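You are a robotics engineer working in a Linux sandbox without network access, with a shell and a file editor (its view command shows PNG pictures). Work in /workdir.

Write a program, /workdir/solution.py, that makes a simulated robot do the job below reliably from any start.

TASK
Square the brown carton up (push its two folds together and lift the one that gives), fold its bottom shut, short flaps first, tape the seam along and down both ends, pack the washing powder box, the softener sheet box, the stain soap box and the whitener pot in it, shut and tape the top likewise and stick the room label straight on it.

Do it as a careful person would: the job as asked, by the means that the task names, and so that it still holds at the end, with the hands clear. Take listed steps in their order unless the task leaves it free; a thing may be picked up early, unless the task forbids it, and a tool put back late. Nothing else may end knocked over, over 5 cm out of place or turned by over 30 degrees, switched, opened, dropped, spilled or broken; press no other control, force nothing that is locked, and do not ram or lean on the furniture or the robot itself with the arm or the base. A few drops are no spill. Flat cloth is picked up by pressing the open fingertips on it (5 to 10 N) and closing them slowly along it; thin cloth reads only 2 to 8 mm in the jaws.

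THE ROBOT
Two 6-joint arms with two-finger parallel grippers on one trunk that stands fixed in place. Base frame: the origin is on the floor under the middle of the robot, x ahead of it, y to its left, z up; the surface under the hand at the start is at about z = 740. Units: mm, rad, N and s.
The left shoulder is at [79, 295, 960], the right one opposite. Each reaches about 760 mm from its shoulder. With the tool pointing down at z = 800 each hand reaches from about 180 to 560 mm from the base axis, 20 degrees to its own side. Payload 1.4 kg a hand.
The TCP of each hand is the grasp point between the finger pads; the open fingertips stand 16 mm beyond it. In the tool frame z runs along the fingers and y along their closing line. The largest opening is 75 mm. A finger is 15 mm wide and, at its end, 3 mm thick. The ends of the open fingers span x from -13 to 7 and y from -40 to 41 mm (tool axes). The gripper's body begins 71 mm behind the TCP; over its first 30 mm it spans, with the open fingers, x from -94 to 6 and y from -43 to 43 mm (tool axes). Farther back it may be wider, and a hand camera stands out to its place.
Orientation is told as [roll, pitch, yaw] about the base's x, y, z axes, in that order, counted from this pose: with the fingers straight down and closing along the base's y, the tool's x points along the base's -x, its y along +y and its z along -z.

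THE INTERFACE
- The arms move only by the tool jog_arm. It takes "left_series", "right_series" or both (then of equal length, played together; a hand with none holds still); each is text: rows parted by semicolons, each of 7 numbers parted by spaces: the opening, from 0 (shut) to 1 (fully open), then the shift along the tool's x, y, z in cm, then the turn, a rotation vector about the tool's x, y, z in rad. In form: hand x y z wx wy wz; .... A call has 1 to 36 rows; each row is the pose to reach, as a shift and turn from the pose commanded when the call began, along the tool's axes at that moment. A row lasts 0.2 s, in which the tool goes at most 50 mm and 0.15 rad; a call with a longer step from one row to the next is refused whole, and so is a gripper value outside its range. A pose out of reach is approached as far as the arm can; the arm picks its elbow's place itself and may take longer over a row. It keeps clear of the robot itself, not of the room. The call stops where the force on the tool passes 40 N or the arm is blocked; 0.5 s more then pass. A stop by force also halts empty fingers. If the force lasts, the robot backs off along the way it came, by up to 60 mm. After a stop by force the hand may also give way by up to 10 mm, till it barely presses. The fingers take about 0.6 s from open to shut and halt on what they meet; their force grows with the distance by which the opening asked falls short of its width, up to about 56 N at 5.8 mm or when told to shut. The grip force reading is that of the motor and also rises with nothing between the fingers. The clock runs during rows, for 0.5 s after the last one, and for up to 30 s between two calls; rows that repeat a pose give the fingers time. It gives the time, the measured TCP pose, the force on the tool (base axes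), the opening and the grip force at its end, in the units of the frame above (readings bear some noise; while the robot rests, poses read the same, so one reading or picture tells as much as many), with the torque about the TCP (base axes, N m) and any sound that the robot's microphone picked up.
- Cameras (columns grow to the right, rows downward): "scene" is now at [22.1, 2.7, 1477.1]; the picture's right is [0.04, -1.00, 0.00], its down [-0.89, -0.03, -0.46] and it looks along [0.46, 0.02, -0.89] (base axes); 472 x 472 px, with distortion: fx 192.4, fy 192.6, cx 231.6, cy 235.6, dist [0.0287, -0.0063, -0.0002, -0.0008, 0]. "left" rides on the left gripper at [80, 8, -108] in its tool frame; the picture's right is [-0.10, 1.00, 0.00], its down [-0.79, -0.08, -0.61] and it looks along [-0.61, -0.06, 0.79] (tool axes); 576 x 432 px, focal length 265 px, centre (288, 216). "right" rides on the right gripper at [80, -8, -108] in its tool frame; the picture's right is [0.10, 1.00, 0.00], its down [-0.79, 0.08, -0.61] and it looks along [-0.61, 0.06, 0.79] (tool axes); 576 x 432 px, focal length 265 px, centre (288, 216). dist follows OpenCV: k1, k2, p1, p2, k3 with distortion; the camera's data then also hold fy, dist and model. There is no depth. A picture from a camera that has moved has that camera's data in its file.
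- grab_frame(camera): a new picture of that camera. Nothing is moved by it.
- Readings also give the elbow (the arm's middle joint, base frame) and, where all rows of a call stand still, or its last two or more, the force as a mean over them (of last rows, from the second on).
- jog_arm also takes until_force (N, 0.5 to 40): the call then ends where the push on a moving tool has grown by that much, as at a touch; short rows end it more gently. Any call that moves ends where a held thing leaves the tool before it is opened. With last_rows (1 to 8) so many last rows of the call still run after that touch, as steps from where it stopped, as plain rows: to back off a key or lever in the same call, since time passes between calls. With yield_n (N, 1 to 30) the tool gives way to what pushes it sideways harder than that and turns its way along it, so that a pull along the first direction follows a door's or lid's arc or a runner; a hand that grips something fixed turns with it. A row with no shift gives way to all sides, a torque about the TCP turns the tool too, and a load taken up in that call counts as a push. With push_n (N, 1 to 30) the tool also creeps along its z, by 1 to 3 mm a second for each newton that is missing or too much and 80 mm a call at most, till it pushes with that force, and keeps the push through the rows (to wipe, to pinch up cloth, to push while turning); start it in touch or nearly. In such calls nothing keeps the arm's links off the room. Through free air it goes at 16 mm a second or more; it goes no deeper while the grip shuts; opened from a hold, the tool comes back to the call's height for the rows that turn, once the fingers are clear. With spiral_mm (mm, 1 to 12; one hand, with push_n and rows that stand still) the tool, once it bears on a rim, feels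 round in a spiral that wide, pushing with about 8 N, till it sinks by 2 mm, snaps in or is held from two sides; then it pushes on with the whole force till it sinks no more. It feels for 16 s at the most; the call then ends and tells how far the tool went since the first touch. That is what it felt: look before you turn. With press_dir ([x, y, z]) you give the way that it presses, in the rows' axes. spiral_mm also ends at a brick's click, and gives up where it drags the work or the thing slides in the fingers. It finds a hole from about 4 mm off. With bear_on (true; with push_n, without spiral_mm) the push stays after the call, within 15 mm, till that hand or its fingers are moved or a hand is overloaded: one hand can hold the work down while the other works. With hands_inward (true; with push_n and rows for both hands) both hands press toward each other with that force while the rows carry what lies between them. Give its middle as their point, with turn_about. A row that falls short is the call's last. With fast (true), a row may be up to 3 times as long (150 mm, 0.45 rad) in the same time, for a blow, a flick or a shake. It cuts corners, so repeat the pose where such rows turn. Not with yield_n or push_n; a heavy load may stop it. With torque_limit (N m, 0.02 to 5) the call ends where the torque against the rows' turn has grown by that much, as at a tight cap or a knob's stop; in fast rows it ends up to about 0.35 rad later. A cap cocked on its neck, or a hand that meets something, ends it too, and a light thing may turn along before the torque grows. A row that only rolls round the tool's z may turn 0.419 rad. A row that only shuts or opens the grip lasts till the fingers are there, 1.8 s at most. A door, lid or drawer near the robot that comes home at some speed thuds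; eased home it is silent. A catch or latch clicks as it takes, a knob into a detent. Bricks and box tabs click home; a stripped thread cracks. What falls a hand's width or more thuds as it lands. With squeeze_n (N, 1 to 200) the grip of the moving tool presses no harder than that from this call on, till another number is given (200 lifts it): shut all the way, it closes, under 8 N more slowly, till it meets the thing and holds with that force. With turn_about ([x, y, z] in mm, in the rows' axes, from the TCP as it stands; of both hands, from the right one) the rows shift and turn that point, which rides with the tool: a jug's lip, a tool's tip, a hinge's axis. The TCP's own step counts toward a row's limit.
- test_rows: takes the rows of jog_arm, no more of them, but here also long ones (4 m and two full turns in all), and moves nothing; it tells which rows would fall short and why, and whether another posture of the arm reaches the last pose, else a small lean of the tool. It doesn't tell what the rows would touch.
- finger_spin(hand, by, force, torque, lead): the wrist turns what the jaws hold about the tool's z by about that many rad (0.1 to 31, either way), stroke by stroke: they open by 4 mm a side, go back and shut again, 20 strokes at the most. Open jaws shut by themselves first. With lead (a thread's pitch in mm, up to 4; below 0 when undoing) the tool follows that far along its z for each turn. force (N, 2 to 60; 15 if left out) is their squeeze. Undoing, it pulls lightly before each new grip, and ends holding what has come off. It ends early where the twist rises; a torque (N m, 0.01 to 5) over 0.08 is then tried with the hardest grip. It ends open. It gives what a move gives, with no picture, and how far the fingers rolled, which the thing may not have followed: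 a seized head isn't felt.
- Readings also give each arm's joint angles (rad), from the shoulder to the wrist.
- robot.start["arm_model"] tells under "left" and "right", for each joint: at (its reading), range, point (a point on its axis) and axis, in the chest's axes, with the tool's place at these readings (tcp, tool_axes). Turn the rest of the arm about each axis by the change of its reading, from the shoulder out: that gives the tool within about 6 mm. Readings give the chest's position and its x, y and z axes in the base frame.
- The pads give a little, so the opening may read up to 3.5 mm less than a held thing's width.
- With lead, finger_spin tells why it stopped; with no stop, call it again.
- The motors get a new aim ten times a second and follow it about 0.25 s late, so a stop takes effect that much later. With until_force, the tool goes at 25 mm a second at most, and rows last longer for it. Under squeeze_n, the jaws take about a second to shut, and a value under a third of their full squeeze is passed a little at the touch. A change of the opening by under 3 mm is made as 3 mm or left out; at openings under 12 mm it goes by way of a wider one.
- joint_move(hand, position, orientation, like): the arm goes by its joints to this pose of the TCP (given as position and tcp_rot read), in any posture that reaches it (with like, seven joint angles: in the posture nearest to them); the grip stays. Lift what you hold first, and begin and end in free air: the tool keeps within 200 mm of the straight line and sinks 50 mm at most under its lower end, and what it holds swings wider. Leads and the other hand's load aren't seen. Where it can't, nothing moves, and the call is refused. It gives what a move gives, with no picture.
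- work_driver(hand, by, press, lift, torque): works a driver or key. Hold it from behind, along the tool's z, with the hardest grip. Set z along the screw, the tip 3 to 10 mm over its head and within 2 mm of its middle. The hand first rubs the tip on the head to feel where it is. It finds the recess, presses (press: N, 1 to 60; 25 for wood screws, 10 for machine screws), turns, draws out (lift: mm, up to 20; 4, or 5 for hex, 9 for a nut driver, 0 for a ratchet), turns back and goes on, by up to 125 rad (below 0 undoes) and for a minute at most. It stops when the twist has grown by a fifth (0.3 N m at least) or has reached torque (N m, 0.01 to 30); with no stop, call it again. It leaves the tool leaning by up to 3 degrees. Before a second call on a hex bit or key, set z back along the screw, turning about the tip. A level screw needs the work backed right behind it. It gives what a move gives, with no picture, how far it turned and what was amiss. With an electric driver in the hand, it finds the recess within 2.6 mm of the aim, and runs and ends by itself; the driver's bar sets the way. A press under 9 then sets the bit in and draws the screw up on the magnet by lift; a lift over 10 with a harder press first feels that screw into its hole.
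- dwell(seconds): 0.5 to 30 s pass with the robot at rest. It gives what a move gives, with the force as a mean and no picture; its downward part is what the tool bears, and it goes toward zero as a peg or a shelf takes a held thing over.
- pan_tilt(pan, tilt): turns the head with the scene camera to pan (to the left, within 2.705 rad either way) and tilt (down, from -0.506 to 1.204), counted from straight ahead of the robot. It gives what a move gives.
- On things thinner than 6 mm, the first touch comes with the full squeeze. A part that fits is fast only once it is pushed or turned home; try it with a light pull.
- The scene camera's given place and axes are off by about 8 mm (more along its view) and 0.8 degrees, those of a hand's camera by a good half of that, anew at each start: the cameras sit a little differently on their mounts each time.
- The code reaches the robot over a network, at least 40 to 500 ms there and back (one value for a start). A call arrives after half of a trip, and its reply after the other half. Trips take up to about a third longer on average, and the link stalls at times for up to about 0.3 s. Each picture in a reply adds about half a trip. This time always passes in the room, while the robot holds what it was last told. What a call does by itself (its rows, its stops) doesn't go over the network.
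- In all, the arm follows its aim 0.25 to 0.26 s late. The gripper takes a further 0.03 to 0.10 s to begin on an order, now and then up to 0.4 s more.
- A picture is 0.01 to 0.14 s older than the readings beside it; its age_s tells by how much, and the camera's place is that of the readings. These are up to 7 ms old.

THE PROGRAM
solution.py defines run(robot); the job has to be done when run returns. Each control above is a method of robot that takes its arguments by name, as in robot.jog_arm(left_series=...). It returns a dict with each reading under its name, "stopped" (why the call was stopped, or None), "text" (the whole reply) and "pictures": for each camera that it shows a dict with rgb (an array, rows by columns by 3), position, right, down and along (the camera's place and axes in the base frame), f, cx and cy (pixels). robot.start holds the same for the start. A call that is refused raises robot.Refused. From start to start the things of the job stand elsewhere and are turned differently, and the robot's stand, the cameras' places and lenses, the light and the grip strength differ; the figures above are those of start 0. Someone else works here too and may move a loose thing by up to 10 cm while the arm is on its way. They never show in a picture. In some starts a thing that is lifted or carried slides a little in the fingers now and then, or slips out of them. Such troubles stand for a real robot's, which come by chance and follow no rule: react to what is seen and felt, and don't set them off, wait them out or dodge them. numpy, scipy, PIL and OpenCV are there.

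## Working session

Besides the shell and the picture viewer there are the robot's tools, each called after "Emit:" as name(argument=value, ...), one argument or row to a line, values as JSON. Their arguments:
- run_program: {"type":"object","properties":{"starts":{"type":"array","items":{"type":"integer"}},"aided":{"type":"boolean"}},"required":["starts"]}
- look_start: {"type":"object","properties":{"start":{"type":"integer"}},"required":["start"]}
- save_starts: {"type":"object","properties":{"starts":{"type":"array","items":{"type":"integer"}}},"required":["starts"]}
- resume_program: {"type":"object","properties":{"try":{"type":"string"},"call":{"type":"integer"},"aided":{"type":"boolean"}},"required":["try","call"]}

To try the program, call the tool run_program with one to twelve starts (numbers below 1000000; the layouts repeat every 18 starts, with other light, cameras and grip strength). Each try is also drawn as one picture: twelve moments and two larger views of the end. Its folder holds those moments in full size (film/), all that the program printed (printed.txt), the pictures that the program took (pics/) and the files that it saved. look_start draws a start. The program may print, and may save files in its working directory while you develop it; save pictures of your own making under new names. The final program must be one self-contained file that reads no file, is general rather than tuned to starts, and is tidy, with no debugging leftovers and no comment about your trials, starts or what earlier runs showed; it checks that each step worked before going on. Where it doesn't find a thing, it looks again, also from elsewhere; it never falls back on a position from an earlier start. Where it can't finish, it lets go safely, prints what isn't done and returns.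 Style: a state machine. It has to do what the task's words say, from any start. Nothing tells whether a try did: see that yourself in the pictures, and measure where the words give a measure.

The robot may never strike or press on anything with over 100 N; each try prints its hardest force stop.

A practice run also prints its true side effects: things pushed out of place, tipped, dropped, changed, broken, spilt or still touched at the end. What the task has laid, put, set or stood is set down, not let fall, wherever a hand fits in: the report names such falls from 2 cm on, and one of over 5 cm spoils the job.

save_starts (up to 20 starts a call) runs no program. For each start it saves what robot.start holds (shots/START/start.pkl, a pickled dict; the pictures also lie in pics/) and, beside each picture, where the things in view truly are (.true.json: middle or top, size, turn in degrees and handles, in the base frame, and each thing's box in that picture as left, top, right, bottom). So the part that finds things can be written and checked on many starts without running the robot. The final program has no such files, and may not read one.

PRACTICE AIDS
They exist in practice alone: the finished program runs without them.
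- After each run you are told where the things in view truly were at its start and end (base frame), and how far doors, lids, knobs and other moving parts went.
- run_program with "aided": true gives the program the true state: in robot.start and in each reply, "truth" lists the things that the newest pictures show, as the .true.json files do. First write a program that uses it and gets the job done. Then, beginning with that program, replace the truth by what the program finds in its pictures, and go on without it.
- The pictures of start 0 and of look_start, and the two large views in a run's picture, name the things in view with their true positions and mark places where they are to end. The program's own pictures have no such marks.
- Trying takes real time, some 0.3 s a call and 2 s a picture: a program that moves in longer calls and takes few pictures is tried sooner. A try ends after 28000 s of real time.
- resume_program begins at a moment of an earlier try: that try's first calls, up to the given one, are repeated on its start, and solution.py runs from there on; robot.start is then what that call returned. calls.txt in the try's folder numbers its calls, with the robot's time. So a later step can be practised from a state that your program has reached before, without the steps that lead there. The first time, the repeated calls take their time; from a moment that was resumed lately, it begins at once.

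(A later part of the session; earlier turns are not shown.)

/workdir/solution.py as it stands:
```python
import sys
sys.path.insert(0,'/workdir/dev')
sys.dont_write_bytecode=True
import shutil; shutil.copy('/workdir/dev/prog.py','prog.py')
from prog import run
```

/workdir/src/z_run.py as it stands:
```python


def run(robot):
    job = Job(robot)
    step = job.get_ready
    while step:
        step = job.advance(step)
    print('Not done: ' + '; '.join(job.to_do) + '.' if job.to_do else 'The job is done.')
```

View /workdir/tmp/o.png

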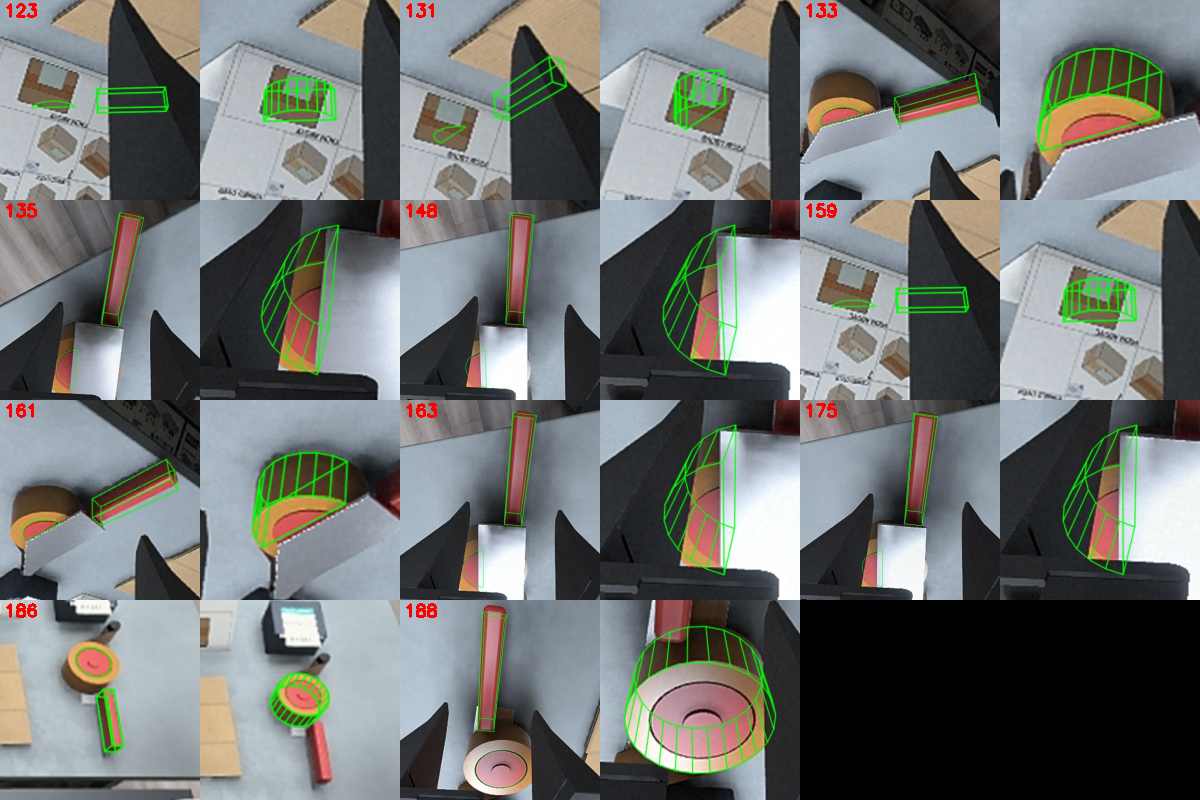

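```bash
cd /workdir && ls && wc -l src/*.py && cp bak/solution_154.py solution.py && diff -r bak/src_154 src | head -400
```

```text
bak
dev
pics
runs
shots
solution.py
src
start0
tmp
   312 src/a_core.py
   445 src/b_see.py
   249 src/c_rig.py
   613 src/d_job.py
   371 src/e_tape.py
   118 src/f_turn.py
   239 src/g_pack.py
   119 src/h_label.py
    76 src/y_recover.py
     8 src/z_run.py
  2550 total
diff -r bak/src_154/b_see.py src/b_see.py
283c283,289
< # The gun's x runs from its handle towards its roller, its z across the tape.
---
> def gun_faces(hub, arc, root):
>     return {RED: [disc(hub, 37, 23.5)[arc]] + prism(oblong(-152, -27.7, root, -6.3, 17.5), 35),
>             ORANGE: prism(disc(hub, 54, 24)[arc], 48)}
> 
> 
> # The gun's x runs from its handle towards its roller, its z across the tape. Upturned, it has its roll on the other
> # side of the handle, half hidden by a plate.
285,286c291
< GUN_FACES = {RED: [disc(HUB, 37, 23.5)] + prism(oblong(-152, -27.7, -27, -6.3, 17.5), 35),
<              ORANGE: prism(disc(HUB, 54, 24), 48)}
---
> GUN_FACES = gun_faces(HUB, slice(24), -27), gun_faces(HUB - 51 * EY, slice(13, 24), -38)
291,292c296,297
< def gun_scene(views, gun):
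<     return [(view, placed(faces, gun.p, gun.R), colour) for view in views for colour, faces in GUN_FACES.items()]
---
> def gun_scene(view, gun, upturned=False):
>     return [(view, placed(faces, gun.p, gun.R), colour) for colour, faces in GUN_FACES[upturned].items()]
diff -r bak/src_154/d_job.py src/d_job.py
29c29,31
< DRAG_GRIP = Aim(vec(-74, -17, 3), tool(0, 8))
---
> DRAG_GRIP, BACKHAND_GRIP = (Aim(vec(-74, -17, 3), tool(0, 8, yaw)) for yaw in (0, 180))
> # Where the arm has room to take an upturned gun from its left, and to lay it down from its right.
> TURN_FROM, TURN_TO = vec(355, -430, -16), vec(400, -430, -33)
51a54
>         self.gun_fell, self.gun_upturned = False, False
401c404
<     def pinch_far_flap(self):
---
>     def pinch_far_flap(self, tilt=8):
404,406c407,409
<         rig.travel([LOW_THINGS] + carton.panels(), right=self.flap_pinch(carton, 60, 85, 8))
<         rig.move(pace=20, hold=0, right=self.flap_pinch(carton, 60, 30, 8))
<         rig.follow(1, right=[self.flap_pinch(carton, 60, 0, 8)])
---
>         rig.travel([LOW_THINGS] + carton.panels(), right=self.flap_pinch(carton, 60, 85, tilt))
>         rig.move(pace=20, hold=0, right=self.flap_pinch(carton, 60, 30, tilt))
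>         rig.follow(1, right=[self.flap_pinch(carton, 60, 0, tilt)])
diff -r bak/src_154/e_tape.py src/e_tape.py
4,6c4,6
<     def see_gun(self, views, guess, spread):
<         fit = fit_outlines(lambda x: gun_scene(views, lying_gun(*x)), guess, spread,
<                            (5, 3, 3) if views[0].from_above else (30, 20, 12, 8, 5, 3))
---
>     def see_gun(self, view, guess, spread):
>         fit = fit_outlines(lambda x: gun_scene(view, lying_gun(*x), self.gun_upturned), guess, spread,
>                            (5, 3, 3) if view.from_above else (30, 20, 12, 8, 5, 3))
10c10
<         """Where the gun lies on its side in a picture: x, y and yaw, or None."""
---
>         """Where the gun lies on its side in a picture: x, y and yaw, or None. After a fall, that may be either side."""
13,15c13,16
<             hub = (points.min(0) + points.max(0)) / 2
<             guesses += [np.r_[(hub - rz(yaw) @ HUB)[:2] + (x, y), yaw]
<                         for x, y, yaw in grid((-20, 0, 20), (-20, 0, 20), range(-180, 180, 10))]
---
>             roll = (points.min(0) + points.max(0)) / 2
>             guesses += [(np.r_[(roll - rz(yaw) @ GUN_FACES[upturned][ORANGE][0].mean(0))[:2] + (x, y), yaw], upturned)
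>                         for x, y, yaw in grid((-20, 0, 20), (-20, 0, 20), range(-180, 180, 10))
>                         for upturned in {False, self.gun_fell}]
18c19,24
<         return self.see_gun([view], best_overlap(lambda x: gun_scene([view], lying_gun(*x))[:1], guesses), (15, 15, 8))
---
>         guess, self.gun_upturned = best_overlap(lambda x: gun_scene(view, lying_gun(*x[0]), x[1])[:1], guesses)
>         place = self.see_gun(view, guess, (15, 15, 8))
>         if place is None or not self.gun_fell:
>             return place
>         gun, handle = lying_gun(*place), grid(range(-140, -45, 10), [-17], [12])
>         return place if view.mean_around(view.share(RED), gun.p[None], handle @ gun.R.T, 0)[0] > 0.4 else None
21,29c27,41
<         self.park('right')
<         return self.search('tape gun', self.spot_gun, self.right, ((380, -400), (480, -300), (330, -280)))
< 
<     def grip_gun(self, place, grip):
<         """Close the right hand on the gun's handle; gives where the gun lies."""
<         rig = self.rig
<         above = lying_gun(*place).carry(grip).shifted(75 * UP, gap=OPEN)
<         rig.travel(self.blocks(), right=above)
<         place = self.see_gun([rig.snap('right')], place, (15, 15, 6))
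---
>         """Where the gun lies. If it has fallen on its wrong side, it is turned over first."""
>         for _ in range(4):
>             self.park('right')
>             place = self.search('tape gun', self.spot_gun, self.right,
>                                 ((380, -400), (280, -540), (480, -300), (330, -280)))
>             if not self.gun_upturned:
>                 return place
>             self.drag_gun(place, TURN_FROM)
>             self.turn_gun_over()
>         raise Trouble('the gun does not turn over')
> 
>     def look_at_gun(self, place, grip):
>         """Bring the right hand over a grip on the gun; gives where the gun lies as seen from there."""
>         self.rig.travel(self.blocks(), right=lying_gun(*place).carry(grip).shifted(75 * UP, gap=OPEN))
>         place = self.see_gun(self.rig.snap('right'), place, (15, 15, 6))
32,36c44,48
<         aim = replace(lying_gun(*place).carry(grip), gap=60)
<         rig.move(pace=25, hold=0, right=aim.shifted(25 * UP))
<         rig.follow(2, right=[aim])
<         rig.move(rows=4, right=replace(self.right.aim, gap=PINCH))
<         if not 18 < self.right.width < 27:
---
>         return place
> 
>     def close_on_handle(self, widest):
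>         self.rig.move(rows=4, right=replace(self.right.aim, gap=PINCH))
>         if not 18 < self.right.width < widest:
37a50,57
> 
>     def grip_gun(self, place, grip):
>         """Close the right hand on the gun's handle from above; gives where the gun lies."""
>         place = self.look_at_gun(place, grip)
>         aim = replace(lying_gun(*place).carry(grip), gap=60)
>         self.rig.move(pace=25, hold=0, right=aim.shifted(25 * UP))
>         self.rig.follow(2, right=[aim])
>         self.close_on_handle(27)
49c69,73
<         place = self.grip_gun(place, DRAG_GRIP)
---
>         def room(grip):
>             return min(5, *(self.right.room(lying_gun(*end).carry(grip)) for end in (place, goal)))
> 
>         place = self.grip_gun(place, max(DRAG_GRIP, BACKHAND_GRIP, key=room))
>         place[2] = goal[2] + wrap(place[2] - goal[2])
57a82,96
>     def turn_gun_over(self):
>         """Slip a finger under the handle from its left, and lay the gun down with the hand on its right."""
>         def beside(place, y, z, gap=PINCH, tilt=-65, press=0):
>             gun = lying_gun(*place)
>             return put(gun.at(HANDLE + (-14, y, z)), gun.R @ tool(tilt), gap, -press * UP, np.zeros(3))
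> 
>         rig, place = self.rig, self.look_at_gun(TURN_FROM, DRAG_GRIP)
>         rig.move(pace=25, hold=0, right=[beside(place, 35, z, 68) for z in (60, 25)])
>         rig.move(pace=8, right=[beside(place, y, 8, 68, press=3) for y in (35, -12)])
>         self.close_on_handle(44)
>         rig.move(pace=20, right=[beside(place, -12, 150), beside(TURN_TO, 50, 160, tilt=0),
>                                  beside(TURN_TO, 50, 160, tilt=70), beside(TURN_TO, 50, 50, tilt=70)])
>         rig.move(pace=8, gliding=True, right=[beside(TURN_TO, y, 28, 60, 70) for y in (30, -45)])
>         rig.move(right=beside(TURN_TO, -45, 130, 60, 70))
> 
59a99
>         self.check_gun()
67c107
<         fit = fit_outlines(lambda x: gun_scene([view], hand.carry(slid(x))), np.zeros(6),
---
>         fit = fit_outlines(lambda x: gun_scene(view, hand.carry(slid(x))), np.zeros(6),
125a166
>             self.gun_fell = True
diff -r bak/src_154/f_turn.py src/f_turn.py
71a72,75
>     def packing_place(self):
>         place = self.free_place(vec(420, -20), (10, 40), [(-140, -115, 125, 115)])
>         return replace(self.carton, centre=vec(*place, TABLE + LID), R=rz(-15))
> 
74c78
<         rig, tube = self.rig, self.carton
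---
>         rig, tube, upright = self.rig, self.carton, self.packing_place()
76,77d79
<         place = self.free_place(vec(420, -20), (10, 40), [(-140, -115, 125, 115)])
<         upright = replace(tube, centre=vec(*place, TABLE + LID), R=rz(-15))
85c87
<         """Take hold of the far flap of the upright carton."""
---
>         """Take hold of the far flap of the upright carton, and draw the carton nearer if it stands far off."""
90c92,98
<         self.pinch_far_flap()
---
>         if self.right.room(self.flap_pinch(self.carton, PINCH, 0, 8)) > 55:
>             self.pinch_far_flap()
>         else:
>             self.pinch_far_flap(-10)
>             self.carton = self.packing_place()
>             rig.move(pace=10, right=self.flap_pinch(self.carton, PINCH))
>             self.look_at_carton()
```

```bash
cd /workdir && cat dev/exp.py && cat dev/build.py && cat dev/ed.py
```

```text
def gun_text():
    return ' '.join('gun%s y%d t%d' % (ints(vec(*t['centre'])), t['yaw'], t.get('tilt', 0)) for t in Dev.truth if 'gun' in t['name'])
carton_text = gun_text
def survey(self):
    def step(f):
        try: f()
        except Trouble as t: print('trouble', t); self.draw_back(self.right); self.stand_back('right')
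        self.rig.snap('scene'); print(Dev.n, gun_text(), self.gun_upturned)
    step(lambda: (self.drag_gun(self.find_gun(), TURN_TO), mirror(self), self.park('right')))
    self.gun_fell = True
    step(lambda: (self.drag_gun(self.search('gun', self.spot_gun, self.right, ((380, -400),)), vec(290, -560, 30)), self.park('right')))
    step(lambda: print(self.find_gun()))
    step(lambda: (self.drag_gun(self.find_gun(), self.gun_rest), self.park('right')))
Job.survey = survey
_cl = Job.close_on_handle
def close_on_handle(self, w):
    if w > 30: self.rig.snap('right')
    _cl(self, w)
    if w > 30: self.rig.snap('right')
Job.close_on_handle = close_on_handle

def mirror(self):
    def beside(place, y, z, gap=PINCH, tilt=-65, press=0):
        gun = lying_gun(*place)
        return put(gun.at(HANDLE + (-14, -y, z)), gun.R @ tool(-tilt), gap, -press * UP, np.zeros(3))
    rig, place = self.rig, self.look_at_gun(TURN_TO, DRAG_GRIP)
    rig.move(pace=25, hold=0, right=[beside(place, 35, z, 68) for z in (60, 25)])
    rig.move(pace=8, right=[beside(place, y, 8, 68, press=3) for y in (35, -12)])
    self.close_on_handle(44)
    rig.move(pace=20, right=[beside(place, -12, 150), beside(TURN_FROM, 50, 160, tilt=0)])
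    rig.snap('right')
    rig.move(pace=20, right=[beside(TURN_FROM, 50, 160, tilt=70), beside(TURN_FROM, 50, 50, tilt=70)])
    rig.snap('right')
    rig.move(pace=8, gliding=True, right=[beside(TURN_FROM, y, 28, 60, 70) for y in (30, -45)])
    rig.move(right=beside(TURN_FROM, -45, 130, 60, 70))
"""build.py [final | STOP_AT] [exp]: writes solution.py"""
import sys,glob
src=''.join(open(f).read() for f in sorted(glob.glob('/workdir/src/[a-y]_*.py')))
args=sys.argv[1:]; exp=open('/workdir/dev/exp.py').read() if 'exp' in args else ''
arg=([a for a in args if a!='exp' and ':' not in a]+[''])[0]; faults=([a for a in args if ':' in a]+[''])[0]
if arg=='final': out=src+open('/workdir/src/z_run.py').read()
else:
    open('/workdir/dev/prog.py','w').write(src+open('/workdir/dev/harness.py').read().replace('@STOP@',arg).replace('@FAULTS@',faults)+exp)
    out="import sys\nsys.path.insert(0,'/workdir/dev')\nsys.dont_write_bytecode=True\nimport shutil; shutil.copy('/workdir/dev/prog.py','prog.py')\nfrom prog import run\n"
open('/workdir/solution.py','w').write(out)
def sub(f,*pairs):
    f='/workdir/src/'+f; s=open(f).read()
    for a,b in pairs:
        assert s.count(a)==1,(f,s.count(a),a)
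        s=s.replace(a,b)
    open(f,'w').write(s)
def cut(f,a,b,new):
    f='/workdir/src/'+f; s=open(f).read(); i=s.index(a); j=s.index(b,i) if b else len(s)
    open(f,'w').write(s[:i]+new+s[j:])
```

```bash
cd /workdir && cat src/e_tape.py
```

```text
    # ------------------------------------------------------------ the tape gun

    def see_gun(self, view, guess, spread):
        fit = fit_outlines(lambda x: gun_scene(view, lying_gun(*x), self.gun_upturned), guess, spread,
                           (5, 3, 3) if view.from_above else (30, 20, 12, 8, 5, 3))
        return fit.x if fit.good(0.2, 18) else None

    def spot_gun(self, view):
        """Where the gun lies on its side in a picture: x, y and yaw, or None. After a fall, that may be either side."""
        guesses = []
        for points in view.patches(ORANGE, GUN_LEVEL + 24, 3000)[:3]:
            roll = (points.min(0) + points.max(0)) / 2
            guesses += [(np.r_[(roll - rz(yaw) @ GUN_FACES[upturned][ORANGE][0].mean(0))[:2] + (x, y), yaw], upturned)
                        for x, y, yaw in grid((-20, 0, 20), (-20, 0, 20), range(-180, 180, 10))
                        for upturned in {False, self.gun_fell}]
        if not guesses:
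            return None
        guess, self.gun_upturned = best_overlap(lambda x: gun_scene(view, lying_gun(*x[0]), x[1])[:1], guesses)
        place = self.see_gun(view, guess, (15, 15, 8))
        if place is None or not self.gun_fell:
            return place
        gun, handle = lying_gun(*place), grid(range(-140, -45, 10), [-17], [12])
        return place if view.mean_around(view.share(RED), gun.p[None], handle @ gun.R.T, 0)[0] > 0.4 else None

    def find_gun(self):
        """Where the gun lies. If it has fallen on its wrong side, it is turned over first."""
        for _ in range(4):
            self.park('right')
            place = self.search('tape gun', self.spot_gun, self.right,
                                ((380, -400), (280, -540), (480, -300), (330, -280)))
            if not self.gun_upturned:
                return place
            self.drag_gun(place, TURN_FROM)
            self.turn_gun_over()
        raise Trouble('the gun does not turn over')

    def look_at_gun(self, place, grip):
        """Bring the right hand over a grip on the gun; gives where the gun lies as seen from there."""
        self.rig.travel(self.blocks(), right=lying_gun(*place).carry(grip).shifted(75 * UP, gap=OPEN))
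        place = self.see_gun(self.rig.snap('right'), place, (15, 15, 6))
        if place is None:
            raise Trouble('the tape gun is not where it was')
        return place

    def close_on_handle(self, widest):
        self.rig.move(rows=4, right=replace(self.right.aim, gap=PINCH))
        if not 18 < self.right.width < widest:
            raise Trouble('the right hand missed the handle')

    def grip_gun(self, place, grip):
        """Close the right hand on the gun's handle from above; gives where the gun lies."""
        place = self.look_at_gun(place, grip)
        aim = replace(lying_gun(*place).carry(grip), gap=60)
        self.rig.move(pace=25, hold=0, right=aim.shifted(25 * UP))
        self.rig.follow(2, right=[aim])
        self.close_on_handle(27)
        return place

    def let_go_of_gun(self):
        self.right.carry()
        self.hold = None
        aim = replace(self.right.now(), gap=60)
        self.rig.move(rows=3, hold=0, right=aim)
        self.rig.move(pace=25, right=aim.shifted(100 * UP))

    def drag_gun(self, place, goal):
        """Slide and turn the gun on the table."""
        def room(grip):
            return min(5, *(self.right.room(lying_gun(*end).carry(grip)) for end in (place, goal)))

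        place = self.grip_gun(place, max(DRAG_GRIP, BACKHAND_GRIP, key=room))
        place[2] = goal[2] + wrap(place[2] - goal[2])
        if self.gun_home is None:
            self.gun_home = place
        grip = lying_gun(*place).inverse().carry(replace(self.right.now(), gap=PINCH))
        way = [lying_gun(*(place + (goal - place) * t)).carry(grip) for t in np.linspace(0, 1, 9)[1:]]
        self.rig.move(pace=20, hold=0, right=way)
        self.rig.follow(2, right=way[-1:])
        self.let_go_of_gun()

    def turn_gun_over(self):
        """Slip a finger under the handle from its left, and lay the gun down with the hand on its right."""
        def beside(place, y, z, gap=PINCH, tilt=-65, press=0):
            gun = lying_gun(*place)
            return put(gun.at(HANDLE + (-14, y, z)), gun.R @ tool(tilt), gap, -press * UP, np.zeros(3))

        rig, place = self.rig, self.look_at_gun(TURN_FROM, DRAG_GRIP)
        rig.move(pace=25, hold=0, right=[beside(place, 35, z, 68) for z in (60, 25)])
        rig.move(pace=8, right=[beside(place, y, 8, 68, press=3) for y in (35, -12)])
        self.close_on_handle(44)
        rig.move(pace=20, right=[beside(place, -12, 150), beside(TURN_TO, 50, 160, tilt=0),
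                                 beside(TURN_TO, 50, 160, tilt=70), beside(TURN_TO, 50, 50, tilt=70)])
        rig.move(pace=8, gliding=True, right=[beside(TURN_TO, y, 28, 60, 70) for y in (30, -45)])
        rig.move(right=beside(TURN_TO, -45, 130, 60, 70))

    def see_hold(self, lifted=True):
        """Find how the gun sits in the right hand: how deep while it lies flat, how it has turned when lifted."""
        self.check_gun()
        view, hand = self.rig.snap('right'), self.right.now()
        before = self.hold if lifted else WORK_GRIP.inverse()

        def slid(x):
            turn = from_rotvec(np.radians(x[3:]))
            return before.carry(Aim(HANDLE - turn @ HANDLE + x[:3], turn))

        fit = fit_outlines(lambda x: gun_scene(view, hand.carry(slid(x))), np.zeros(6),
                           (4, 1, 0.7, 1, 2.5, 2) if lifted else (10, 1, 6, 1, 0.4, 2), (45, 30, 20, 12, 8, 5, 3))
        if not fit.good(0.3, 15):
            raise Trouble('the gun sits badly in the hand')
        self.hold = hold = slid(fit.x)
        self.right.carry(hold.p + GUN_POINTS @ hold.R.T, GUN_WEIGHT, hold.at(20 * EX), hold.at(ROLLER))

    def off_feeder(self, place, overhang=0):
        """How far the gun, lying at a place, is from the label's feeder."""
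        if self.label is None:
            return 100
        gun = lying_gun(*place)
        return feeder_block(lying_label(*self.label), overhang).distance(gun.p + GUN_POINTS @ gun.R.T).min()

    def lifting_room(self, place):
        return min(self.off_feeder(place, 30) - 10,
                   self.right.room(lying_gun(*place).carry(WORK_GRIP), self.rig.fixed))

    def rest_for_gun(self, home):
        """A place to which the gun can be slid, turned so that the wrist can roll it round the carton."""
        wish = np.clip(home[:2], (330, -470), (390, np.clip(self.opening_place(0)[1] - 365, -470, -430)))

        def turned(x, y, more):
            return vec(x, y, heading(vec(x - 80, y + 245)) + 85 + more)

        def cost(option):
            place = turned(*option)
            way = min(self.off_feeder(home + (place - home) * t) for t in (0.1, 0.2, 0.35, 0.5, 0.7))
            lacks = vec(min(25, self.off_feeder(home)) - way, 32 - self.lifting_room(place),
                        22 - self.right.room(lying_gun(*place).carry(DRAG_GRIP), self.rig.fixed))
            return norm(place[:2] - wish) + abs(option[2]) + 8 * np.maximum(lacks, 0).sum()

        return turned(*min(grid(range(270, 400, 20), range(-510, -360, 20), (-12, 0, 12)), key=cost))

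    def slide_gun_aside(self):
        """Make room for opening the carton."""
        place = self.find_gun()
        if self.gun_home is None:
            self.gun_rest = self.rest_for_gun(place)
        self.drag_gun(place, self.gun_rest)
        return self.survey

    def take_gun(self):
        """Pick up the gun, after sliding it to where that can be done."""
        rig = self.rig
        place = self.find_gun()
        self.look_at_carton(4)
        if self.lifting_room(place) < 20:
            self.drag_gun(place, self.gun_rest)
            place = self.gun_rest
        self.grip_gun(place, WORK_GRIP)
        self.see_hold(lifted=False)
        rig.move(pace=20, right=self.right.aim.shifted(110 * UP))
        self.check_gun()
        return self.tape_far_end

    def check_gun(self):
        if self.right.width < 15:
            self.right.carry()
            self.gun_fell = True
            raise Trouble('the gun slipped out of the hand')

    def lay_gun_down(self):
        rig = self.rig
        self.check_gun()
        aim = replace(lying_gun(*self.gun_rest).carry(self.hold.inverse()), gap=PINCH)
        rig.travel(self.blocks(), right=aim.shifted(100 * UP))
        rig.move(pace=20, hold=0, right=aim.shifted(20 * UP))
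        rig.move(rows=4, right=replace(aim, load=np.r_[-5 * UP, 0, 0, 0]))
        self.let_go_of_gun()
        return self.after_taping

    def taping(self):
        return 'taping its top' if self.packed else 'taping its bottom'

    def after_taping(self):
        if self.taping() in self.to_do:
            return self.take_gun
        return self.return_gun if self.packed else self.tip_over

    def return_gun(self):
        """Slide the gun back to its place, or as near to it as the feeder and the robot leave room."""
        def cost(by):
            place = self.gun_home + by
            lacks = vec(24 - self.off_feeder(place),
                        22 - self.right.room(lying_gun(*place).carry(DRAG_GRIP), self.rig.fixed))
            return norm(by) + 4 * np.maximum(lacks, 0).sum()

        self.drag_gun(self.find_gun(), self.gun_home + min(grid(range(-18, 19, 6), (-8, 0, 8), (-8, 0, 8)), key=cost))
        return self.straighten_carton

    # ------------------------------------------------------------ taping

    def roller_at(self, place, push=np.zeros(3), tilt=None):
        """The gun with its roller's axis at a place given from the middle of the seam."""
        carton, (x, _, z) = self.carton, place
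        if tilt is None:
            upright = np.interp(z, (-54, -13, 18), (87.4, 83.3, 77))
            tilt = np.interp(x, (-END, -100, 50, 110, END, END + 26), (36, 39, 70, 76, upright, upright - 8))
        R, push = carton.R @ ry(tilt) @ rx(90), carton.R @ push
        lever = R @ (ROLLER - HANDLE)
        self.give = np.cross(np.cross(lever, push), lever) / 1000 / GRIP_STIFFNESS
        return put(carton.at(*(place + LID * UP + self.roller_shift)) + self.give, R @ self.hold.R.T, PINCH, push,
                   self.hold.at(ROLLER))

    def roller_now(self):
        place = self.right.now().at(self.hold.at(ROLLER)) - self.give
        return (place - self.carton.centre) @ self.carton.R - LID * UP - self.roller_shift

    def steer(self, place, push=np.zeros(3), tilt=None, rows=2):
        """One step with the gun, while the left hand takes up its push along the seam."""
        beside, rips = dict(left=self.brace(-0.8 * push[0])) if self.brace else {}, self.rig.heard['rip']
        self.rig.track(rows, True, beside, right=self.roller_at(place, push, tilt))
        self.check_gun()
        now = self.roller_now()
        if self.rig.heard['rip'] > rips:
            self.laid = now
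        return now

    def hover(self, *places):
        """Take the roller through the air."""
        for place in places:
            now = self.steer(vec(*place))
        for _ in range(2):
            if norm(now - places[-1]) > 5:
                now = self.steer(vec(*places[-1]))

    def press_on(self, place, inward):
        self.steer(place, 2.5 * inward)
        self.laid = self.steer(place, TAPE_PRESS * inward, rows=3)
        return self.laid

    def ease(self, back):
        """Take the load off the roller where it is."""
        self.right.extra = np.zeros(3)
        return self.steer(self.roller_now() + 3 * back, rows=5)

    def roll(self, end, inward):
        """Roll tape on up to the end.

        The tape is heard as it goes down; where it is not, the roller is off the seam. Where it tears, a new piece
        is begun; only at the very start does that leave the tape whole.
        """
        way, sidesteps = np.cross(EY, inward), list(SIDESTEPS)
        left = (end - self.roller_now()) @ way
        for _ in range(40):
            left = max(0, left - (22 if left > 45 else 11))
            stuck = self.laid
            now = self.steer(end - left * way, TAPE_PRESS * inward + 1.2 * way)
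            torn = self.rig.heard.pop('snap', 0) and min(now[2], stuck[2]) > -45
            if torn:
                self.tape_whole = False
            if (now - end) @ inward > 25:
                return now
            if torn or (now - self.laid) @ way > 29:
                if not sidesteps:
                    raise Trouble('the tape does not stick')
                left = (end - stuck) @ way
                self.ease(-way)
                self.roller_shift[1] += sidesteps.pop(0) * (not torn)
                self.hover(end - left * way - 7 * inward)
                self.press_on(end - left * way, inward)
            elif (now - end) @ way > -4:
                return now
        raise Trouble('the roller does not get on')

    def sight_past_gun(self):
        view, gun = self.rig.snap('scene'), self.right.now().carry(self.hold)
        view.hide([gun.p + GUN_POINTS @ gun.R.T], 3)
        carton, fit = self.see_carton([view], self.carton, (8, 2, 1, 0.01))
        if fit.good(0.4):
            self.carton = carton

    def astride(self, z, gap=38, down=0, ahead=0):
        """The left fingers on both long flaps at the near end. Low down, the camera has to clear the robot."""
        carton = self.carton
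        x, turn, dip = (-68, 35, 58) if self.packed else (-78, 0, 52)
        return put(carton.at(x, 0, LID + z), pointing(carton.yaw - turn, dip), min(OPEN, gap / cos(turn)),
                   carton.R @ vec(ahead, 0, -down))

    def behind(self, z, down=0, ahead=0):
        """The left fingers on the seam at the far end."""
        carton = self.carton
        return put(carton.at(70, 0, LID + z), pointing(carton.yaw - 75, 50), CLOSED, carton.R @ vec(ahead, 0, -down))

    def tape_far_end(self):
        """Hold the long flaps shut and roll tape up the far end."""
        rig, self.brace, self.tape_whole = self.rig, None, True
        self.roller_shift = vec(0, -3 if self.packed else -7, 0)
        rig.travel(self.blocks(), right=self.roller_at(vec(70, 0, 75)))
        self.see_hold()
        rig.travel(self.blocks(), left=self.astride(80, 72))
        stations = (55, 72), (42, 72), (28, 66, 4), (15, 48, 9), (0, 38, 15)
        rig.follow(1, pressing=True, left=[self.astride(*station) for station in stations])
        if self.left.now().p[2] > self.astride(5).p[2]:
            raise Trouble('the long flaps do not shut')
        rig.move(hold=0, right=[self.roller_at(vec(END + 24, 0, z)) for z in (30, -20)])
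        depth = 48 if self.packed else 54
        self.hover((END + 18, 0, 4 - depth), (END + 10, 0, 4 - depth))
        rig.heard.clear()
        self.brace = lambda ahead: self.astride(0, 38, 15, ahead)
        self.press_on(vec(END, 0, -depth), -EX)
        self.roller_shift[0] += np.clip(self.roll(vec(END, 0, -13), -EX)[0] - END, -15, 15)
        self.ease(-UP)
        self.brace = None
        return self.tape_seam

    def tape_seam(self):
        """Roll the tape along the seam, while the left hand changes over to behind the gun."""
        rig = self.rig
        self.hover((END + 5, 0, 2), (END, 0, 18), (100, 0, 19))
        self.roller_shift[2] += np.clip(self.press_on(vec(100, 0, 12), -UP)[2] - 12, -15, 15)
        self.roll(vec(78 if self.packed else 50, 0, 12), -UP)
        self.carton = replace(self.carton, upper=(90, 90, 90, 90))
        rig.move(rows=3, left=[self.astride(0), self.astride(35)])
        rig.move(left=self.astride(45).shifted(190 * EY))
        self.stand_back('left')
        self.roller_shift[2] += self.roll(vec(-66, 0, 12), -UP)[2] - 12
        self.sight_past_gun()
        rig.travel(self.blocks(), left=self.behind(50))
        rig.follow(1, left=[self.behind(15), self.behind(0, 15)], pressing=True)
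        now = self.roll(vec(-98, 0, 12), -UP)
        self.roller_shift[2] += np.clip(now[2] - 12, -6, 6)
        return self.tape_near_end

    def round_near_edge(self):
        """Bring the tape over the edge onto the near end; tells whether it sticks there untorn."""
        heard = self.rig.heard
        if self.ease(EX)[2] > 0:
            self.hover((-END + 8, 0, 18), (-END - 8, 0, 8))
        rips = heard['rip']
        for sidestep in (-3, *SIDESTEPS):
            self.roller_shift[1] += sidestep
            self.hover((-END - 9, 0, -18))
            self.brace = lambda ahead: self.behind(0, 15, ahead)
            self.press_on(vec(-END, 0, -22), EX)
            self.steer(vec(-END, 0, -31), TAPE_PRESS * EX)
            if heard['rip'] > rips:
                return not heard['snap']
            self.ease(UP)
        return False

    def tape_near_end(self):
        """Roll the tape down the near end, and tip the gun forward to cut it."""
        rig, over_edge = self.rig, self.round_near_edge()
        low = -50 if self.packed else -54
        for z in (-39, -46, low):
            self.steer(vec(-END, 0, z), TAPE_PRESS * EX)
        for tilt in range(39, 75, 5):
            self.steer(vec(-END, 0, low), TAPE_PRESS * EX, tilt)
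            if rig.last_heard == 'snap':
                break
        self.right.extra = np.zeros(3)
        self.steer(vec(-END - 3, 0, -50), tilt=tilt, rows=4)
        self.brace = None
        rig.move(hold=0, right=[self.roller_at(vec(-END - 18, 0, -40), tilt=60),
                                self.roller_at(vec(-END - 18, 0, 45), tilt=65)])
        rig.move(left=[self.behind(0), self.behind(60)])
        self.stand_back('left')
        if not (self.tape_whole and over_edge and self.laid[2] < -34):
            raise Trouble('the tape does not run from end to end in one piece')
        if rig.last_heard != 'snap':
            raise Trouble('the tape was not cut')
        self.finish(self.taping())
        return self.lay_gun_down
```

```bash
cd /workdir && sed -n 1,200p src/d_job.py; cat src/y_recover.py src/z_run.py
```

```text
# ---------------------------------------------------------------- the job

FOLD = (LONG + SHORT) / 2 - 1
STANDING = TABLE + FLAP + HEIGHT / 2
CREASE_LEAN = {NEAR: 24, FAR: 14}
# A finger's way over the near flap: inward, up, opening, lean and force.
FOLD_DOWN = ((18, 50, OPEN, 31, 3), (30, 43, OPEN, 29, 4), (40, 31, OPEN, 27, 4.5), (47, 16, OPEN, 25, 4.5),
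             (48, 0, OPEN, 24, 4), (46, -9, 64, 24, 5), (44, -9, 53, 24, 5))
FOLD_FROM_UPRIGHT = ((-38, 60, OPEN, 35, 0), (-8, 55, OPEN, 35, 0), (7, 53, OPEN, 33, 2)) + FOLD_DOWN
FOLD_FROM_OUTSIDE = ((-88, 62, CLOSED, 0, 0), (-86, 20, CLOSED, 0, 0), (-58, 26, CLOSED, 0, 2), (-42, 42, CLOSED, 5, 3),
                     (-24, 50, CLOSED, 12, 3), (-8, 54, 30, 22, 3), (7, 53, 60, 28, 3)) + FOLD_DOWN
# The same over the far flap: inward, up, opening, tilt and force.
FAR_FOLD = ((-30, 98, 20, 52, 0), (-32, 64, CLOSED, 38, 0), (-12, 62, CLOSED, 36, 0), (8, 61, CLOSED, 34, 3),
            (25, 57, CLOSED, 30, 4), (38, 50, CLOSED, 26, 4.5), (48, 40, CLOSED, 21, 4.5), (55, 27, CLOSED, 15, 4.5),
            (57, 13, CLOSED, 10, 4.5), (55, 1, 25, 8, 4.5))
OFF_FLAP = ((53, 25, OPEN, 0, 6), (70, 95, OPEN, 3, 42), (45, 100, CLOSED, 3, 48))
LONG_FOLD = ((-35, 66, 0), (-12, 65, 0), (0, 65, 2), (12, 65, 4), (24, 62, 5), (36, 54, 5), (45, 43, 5), (51, 30, 5),
             (54, 16, 5), (53, 4, 5))
LONG_HOLDING = ((45, 4, 10), (42, 4, 16))
LID = HEIGHT / 2 + 4
END = LONG / 2 + 14
GUN_WEIGHT, GRIP_STIFFNESS, TAPE_PRESS = 4.0, 35.0, 8.0
# Steps to the left, one after another, by which the roller seeks the seam.
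SIDESTEPS = (-10, 20, -30, 40)
CLAMP_FORCE, GOODS_SQUEEZE = 4.0, 14
PACK_LEAN, FLOOR = -11, HEIGHT / 2 - 3
HANDLE = vec(-50, -17, 0)
DRAG_GRIP, BACKHAND_GRIP = (Aim(vec(-74, -17, 3), tool(0, 8, yaw)) for yaw in (0, 180))
# Where the arm has room to take an upturned gun from its left, and to lay it down from its right.
TURN_FROM, TURN_TO = vec(355, -430, -16), vec(400, -430, -33)
WORK_GRIP = Aim(HANDLE + 8 * vec(sin(15), 0, -cos(15)), frame(vec(sin(15), 0, -cos(15)), EX))
SEEN_TIPS = np.array([(4.3, -39.1, 16), (4.3, 39.1, 16)])
TRIES = 6
PARTS = ('squaring the carton up', 'folding its bottom shut', 'taping its bottom', 'packing the four goods',
         'shutting its top', 'taping its top', 'sticking the label on straight')


class Job:
    """The steps of the job. Each step checks its result and returns the step that comes next."""

    def __init__(self, robot):
        self.rig = Rig(robot)
        self.left, self.right = self.rig.left, self.rig.right
        self.flat = None
        self.sightings = []
        self.carton = None
        self.marked, self.busy = False, np.zeros((0, 2))
        self.spot = vec(400, -35, TABLE)
        self.pinched_at = 20
        self.label = None
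        self.gun_home = None
        self.gun_rest = None
        self.gun_fell, self.gun_upturned = False, False
        self.hold = None
        self.roller_shift, self.give = np.zeros(3), np.zeros(3)
        self.brace = None
        self.laid, self.tape_whole = None, False
        self.packed, self.stowed = [], None
        self.good_hold = None
        self.places, self.goods_middle = {}, None
        self.tries = Counter()
        self.resume = None
        self.to_do = list(PARTS)

    # ------------------------------------------------------------ getting ready

    def finish(self, part):
        if part in self.to_do:
            self.to_do.remove(part)

    def blocks(self):
        return [LOW_THINGS] + ([self.carton.bulk()] if self.carton else [])

    def park(self, *names):
        self.rig.travel(self.blocks(), **{name: replace(self.rig.parked(name), gap=self.rig.arms[name].aim.gap)
                                          for name in names or self.rig.arms})

    def search(self, name, see, arm, spots):
        """Look for a thing from above and, if need be, at these spots with a hand's camera."""
        rig = self.rig
        found = see(rig.snap('scene'))
        for x, y in spots:
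            if found is None:
                aim = rig.looking(arm, vec(x, y, TABLE), tool(0, -22, -30 * arm.side), 400)
                rig.travel(self.blocks(), **{arm.name: aim})
                found = see(rig.snap(arm.name))
        if found is None:
            raise Trouble(f'the {name} is not to be seen')
        return found

    def get_ready(self):
        self.rig.call('pan_tilt', pan=0, tilt=HEAD_TILT)
        self.rig.unsure.update(self.rig.arms)
        self.park()
        self.rig.whites['scene'] = table_grey([self.rig.snap('scene')])
        return self.survey

    @staticmethod
    def see_flat(view):
        """Where the flat carton lies in a picture: x, y and yaw, or None."""
        def scene(x):
            return [(view.nudged(vec(0, 0, x[3], 0, 0, 0)), flat_faces(*x[:3]), CARD_FACE)]

        def slots(x):
            lines = grid([*range(-112, -55, 6), *range(58, 115, 6)], range(27, 44, 2), [12]) @ rz(x[2]).T
            light = view.sample(view.brightness(), view.project(lines + (x[0], x[1], TABLE))).reshape(-1, 9)
            return np.median(np.ptp(light, axis=1))

        for points in view.patches(BROWN, TABLE + 12, 35000)[:3]:
            (x, y), (a, b), angle = cv2.minAreaRect(points[:, :2].astype(np.float32))
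            around = grid(range(-45, 31, 15), range(-60, 61, 15), range(-12, 13, 6), [0])
            around += x, y, wrap(angle + 90 * (a > b), 180), 0
            fit = fit_outlines(scene, best_overlap(scene, around), (20, 20, 6, 8),
                               (16, 12, 8, 5, 3, 3)[2 * view.from_above:])
            if fit.good(0.45, 14):
                turned = np.r_[fit.x[:2], wrap(fit.x[2] + 180)]
                return turned if slots(turned) > 1.5 * slots(fit.x) else fit.x[:3]
        return None

    def find_flat(self):
        self.flat = self.search('flat carton', self.see_flat, self.left, ((400, 0), (330, 120), (480, 120)))

    def calibration_aims(self, arm, count):
        """Poses that show the flat carton from very different postures."""
        middle = vec(*self.flat[:2], TABLE)
        aims = [self.rig.looking(arm, middle, pointing(-arm.side * azimuth, dip, roll), distance)
                for azimuth, dip, roll, distance in grid((0, 35, 70, 100), (30, 50, 70), (-80, -40, 0, 40, 80),
                                                         (320, 400))]
        aims = [aim for aim in aims if arm.room(aim, self.rig.fixed + self.blocks()) > 30
                and PLATFORM.distance(np.linspace(aim.at(arm.camera()), middle - 70 * EX, 20)).min() > 15]
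        angles = np.array([joints_for(arm.side, aim.p, aim.R)[0] for aim in aims]) * (2, 2, 2, 1, 1, 0.6)
        apart = np.linalg.norm(angles[:, None] - angles, axis=2)
        chosen = [int(apart.sum(1).argmin())]
        while len(chosen) < count:
            chosen.append(int(apart[chosen].min(0).argmax()))
        order = min(itertools.permutations(chosen), key=lambda way: apart[way[:-1], way[1:]].sum())
        return [aims[i] for i in order]

    def photograph_flat(self, count):
        """Pictures of the flat carton from all cameras."""
        rig, views = self.rig, {}
        for name, arm in rig.arms.items():
            views[name], lags = [], []
            for aim in self.calibration_aims(arm, count):
                rig.travel(self.blocks(), **{name: aim})
                views[name].append(rig.snap(name))
                lags.append((joints_for(arm.side, *arm.sent)[0] - arm.q) * arm.way)
            self.park(name)
            arm.friction = np.clip((np.median(lags, axis=0) * 2 + arm.friction) / 3, 0.6 * FRICTION, 1.4 * FRICTION)
            rig.whites[name] = table_grey(views[name])
            for view in views[name]:
                view.white = rig.whites[name]
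        views['scene'] = rig.snap('scene')
        flat = self.see_flat(views['scene'])
        if flat is None or (np.abs(flat - self.flat) > (8, 8, 4)).any():
            raise Trouble('the carton is not where it was')
        return flat, views

    def calibrate(self):
        """Find the errors of joints and cameras from pictures of the flat carton, as found and as placed."""
        rig = self.rig
        sightings = self.sightings + [self.photograph_flat(7 if self.sightings else 5)]
        taken = {name: [view for _, views in sightings for view in views[name]] for name in rig.arms}
        tips = {name: fingertips(views) for name, views in taken.items()}

        def scene(x):
            items = []
            for (_, views), flat in zip(sightings, x[30:].reshape(-1, 3)):
                faces = flat_faces(*flat)
                items.append((views['scene'].posed(*views['scene'].mounted).nudged(x[24:30]), faces, CARD_FACE))
                for (name, arm), own in zip(rig.arms.items(), x[:24].reshape(2, 12)):
                    items += [(rig.hand_view(arm, view, own[:6] / 1000, own[6:]), faces, CARD_FACE)
                              for view in views[name]]
            return items

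        def tip_misses(x):
            misses = [taken[name][0].posed(*taken[name][0].mounted).nudged(own[6:]).project(SEEN_TIPS) - tips[name]
                      for name, own in zip(rig.arms, x[:24].reshape(2, 12))]
            return np.tile(np.ravel(misses), 8)

        spread = np.r_[([25] * 6 + [3, 3, 8, 5, 5, 5]) * 2, 4, 4, 7, 8, 8, 8, [20, 20, 5] * len(sightings)]
        guess = np.r_[np.zeros(30), np.ravel([flat for flat, _ in sightings])]
        fit = fit_outlines(scene, guess, spread, (45, 35, 25, 18, 12, 8, 5, 3, 3), tip_misses)
        if not fit.good(0.5):
            raise Trouble('the pictures of the carton do not agree')
        self.sightings, rig.scene_error = sightings, fit.x[24:30]
        for arm, own in zip(rig.arms.values(), fit.x[:24].reshape(2, 12)):
            arm.offset, arm.mount = own[:6] / 1000, own[6:]
            arm.aim = replace(arm.now(), gap=arm.aim.gap)
        return self.survey

    def survey(self):
        """See from above how things lie."""
        self.park()
        view = self.rig.snap('scene')
        self.find_flat()
        self.map_table(view)
        self.label = self.see_label(view)
        if not self.sightings:

    # ------------------------------------------------------------ trouble

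    def advance(self, step):
        """Do a step and give the next one. After trouble, that is one from which the job can be taken up again."""
        try:
            return step()
        except (Trouble, ValueError, cv2.error) as trouble:
            print(f'{step.__name__}: {trouble}')
        self.tries[step.__name__] += 1
        hopeless = self.tries[step.__name__] > TRIES
        if step == self.give_up:
            return None if hopeless else step
        if step == self.back_off:
            return self.give_up if hopeless else step
        self.resume = self.give_up if hopeless else self.remedy(step)
        return self.back_off

    def remedy(self, step):
        """The step to go on with after this one went wrong."""
        if self.left.taken_at:
            return self.stow_good
        if self.right.taken_at:
            return self.lay_gun_down if step not in (self.take_label, self.stick_label) else self.stick_label
        remedies = {
            self.survey: (self.calibrate, self.place_flat, self.open_carton),
            self.hang_tube: (self.stand_up, self.square_up),
            self.hold_long_flap: (self.fold_short_flaps, self.fold_long_flaps, self.fold_short_top_flaps,
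                                  self.fold_right_top_flap, self.hold_right_top_flap),
            self.hold_right_top_flap if self.packed else self.fold_long_flaps: (self.hold_long_flap,
                                                                                self.fold_left_top_flap),
            self.after_taping: (self.tape_far_end, self.tape_seam, self.tape_near_end, self.lay_gun_down),
            self.check_turn: (self.tip_over, self.turn_upright),
            self.tip_over: (self.check_turn,),
            self.hold_far_flap: (self.bend_near_flap_out,),
            self.check_good: (self.shift_good, self.pick_good, self.stow_good),
            self.press_label: (self.take_label, self.stick_label)}
        return next((remedy for remedy, steps in remedies.items() if step in steps), step)

    def draw_back(self, *arms):
        """Stop pushing, let go of all but what is carried, and lift the hands as far as they have room."""
        self.rig.move(rows=4, **{arm.name: replace(arm.now(), gap=arm.aim.gap if arm.taken_at or arm.aim.gap == CLOSED
                                                   else OPEN) for arm in arms})
        for arm in sorted(arms, key=lambda arm: arm.side):
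            here = arm.aim
            if here.p[2] < TABLE + 260:
                ways = [[here.shifted(30 * UP), here.shifted(vec(ahead, 0, rise))]
                        for rise in (130, 100, 70, 40) for ahead in (0, -30, 30)]
                way = max(ways, key=lambda way: min(12, arm.room(way[1], self.rig.fixed)))
                with suppress(Trouble):
                    self.rig.move(pace=25, **{arm.name: way})

    def back_off(self):
        """Take away the hands, but for those that must keep their hold for the step that follows."""
        holding = {self.take_tube: self.left, self.hang_tube: self.right}.get(self.resume)
        free = [arm for arm in self.rig.arms.values() if arm is not holding]
        self.places.clear()
        self.draw_back(*free)
        self.stand_back(*(arm.name for arm in free))
        if self.resume == self.stow_good:
            self.look_at_carton()
        elif self.resume == self.check_good:
            with suppress(Trouble):
                self.look_at_carton()
        return self.resume

    def give_up(self):
        """Set down what is carried where it was taken, and leave the job as it is, with the hands clear."""
        for name, arm in self.rig.arms.items():
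            if arm.taken_at:
                self.rig.travel(self.blocks(), **{name: arm.taken_at.shifted(80 * UP)})
                self.rig.move(pace=20, **{name: arm.taken_at})
                arm.carry()
        self.draw_back(self.left, self.right)
        self.park()
        return None


def run(robot):
    job = Job(robot)
    step = job.get_ready
    while step:
        step = job.advance(step)
    print('Not done: ' + '; '.join(job.to_do) + '.' if job.to_do else 'The job is done.')
```

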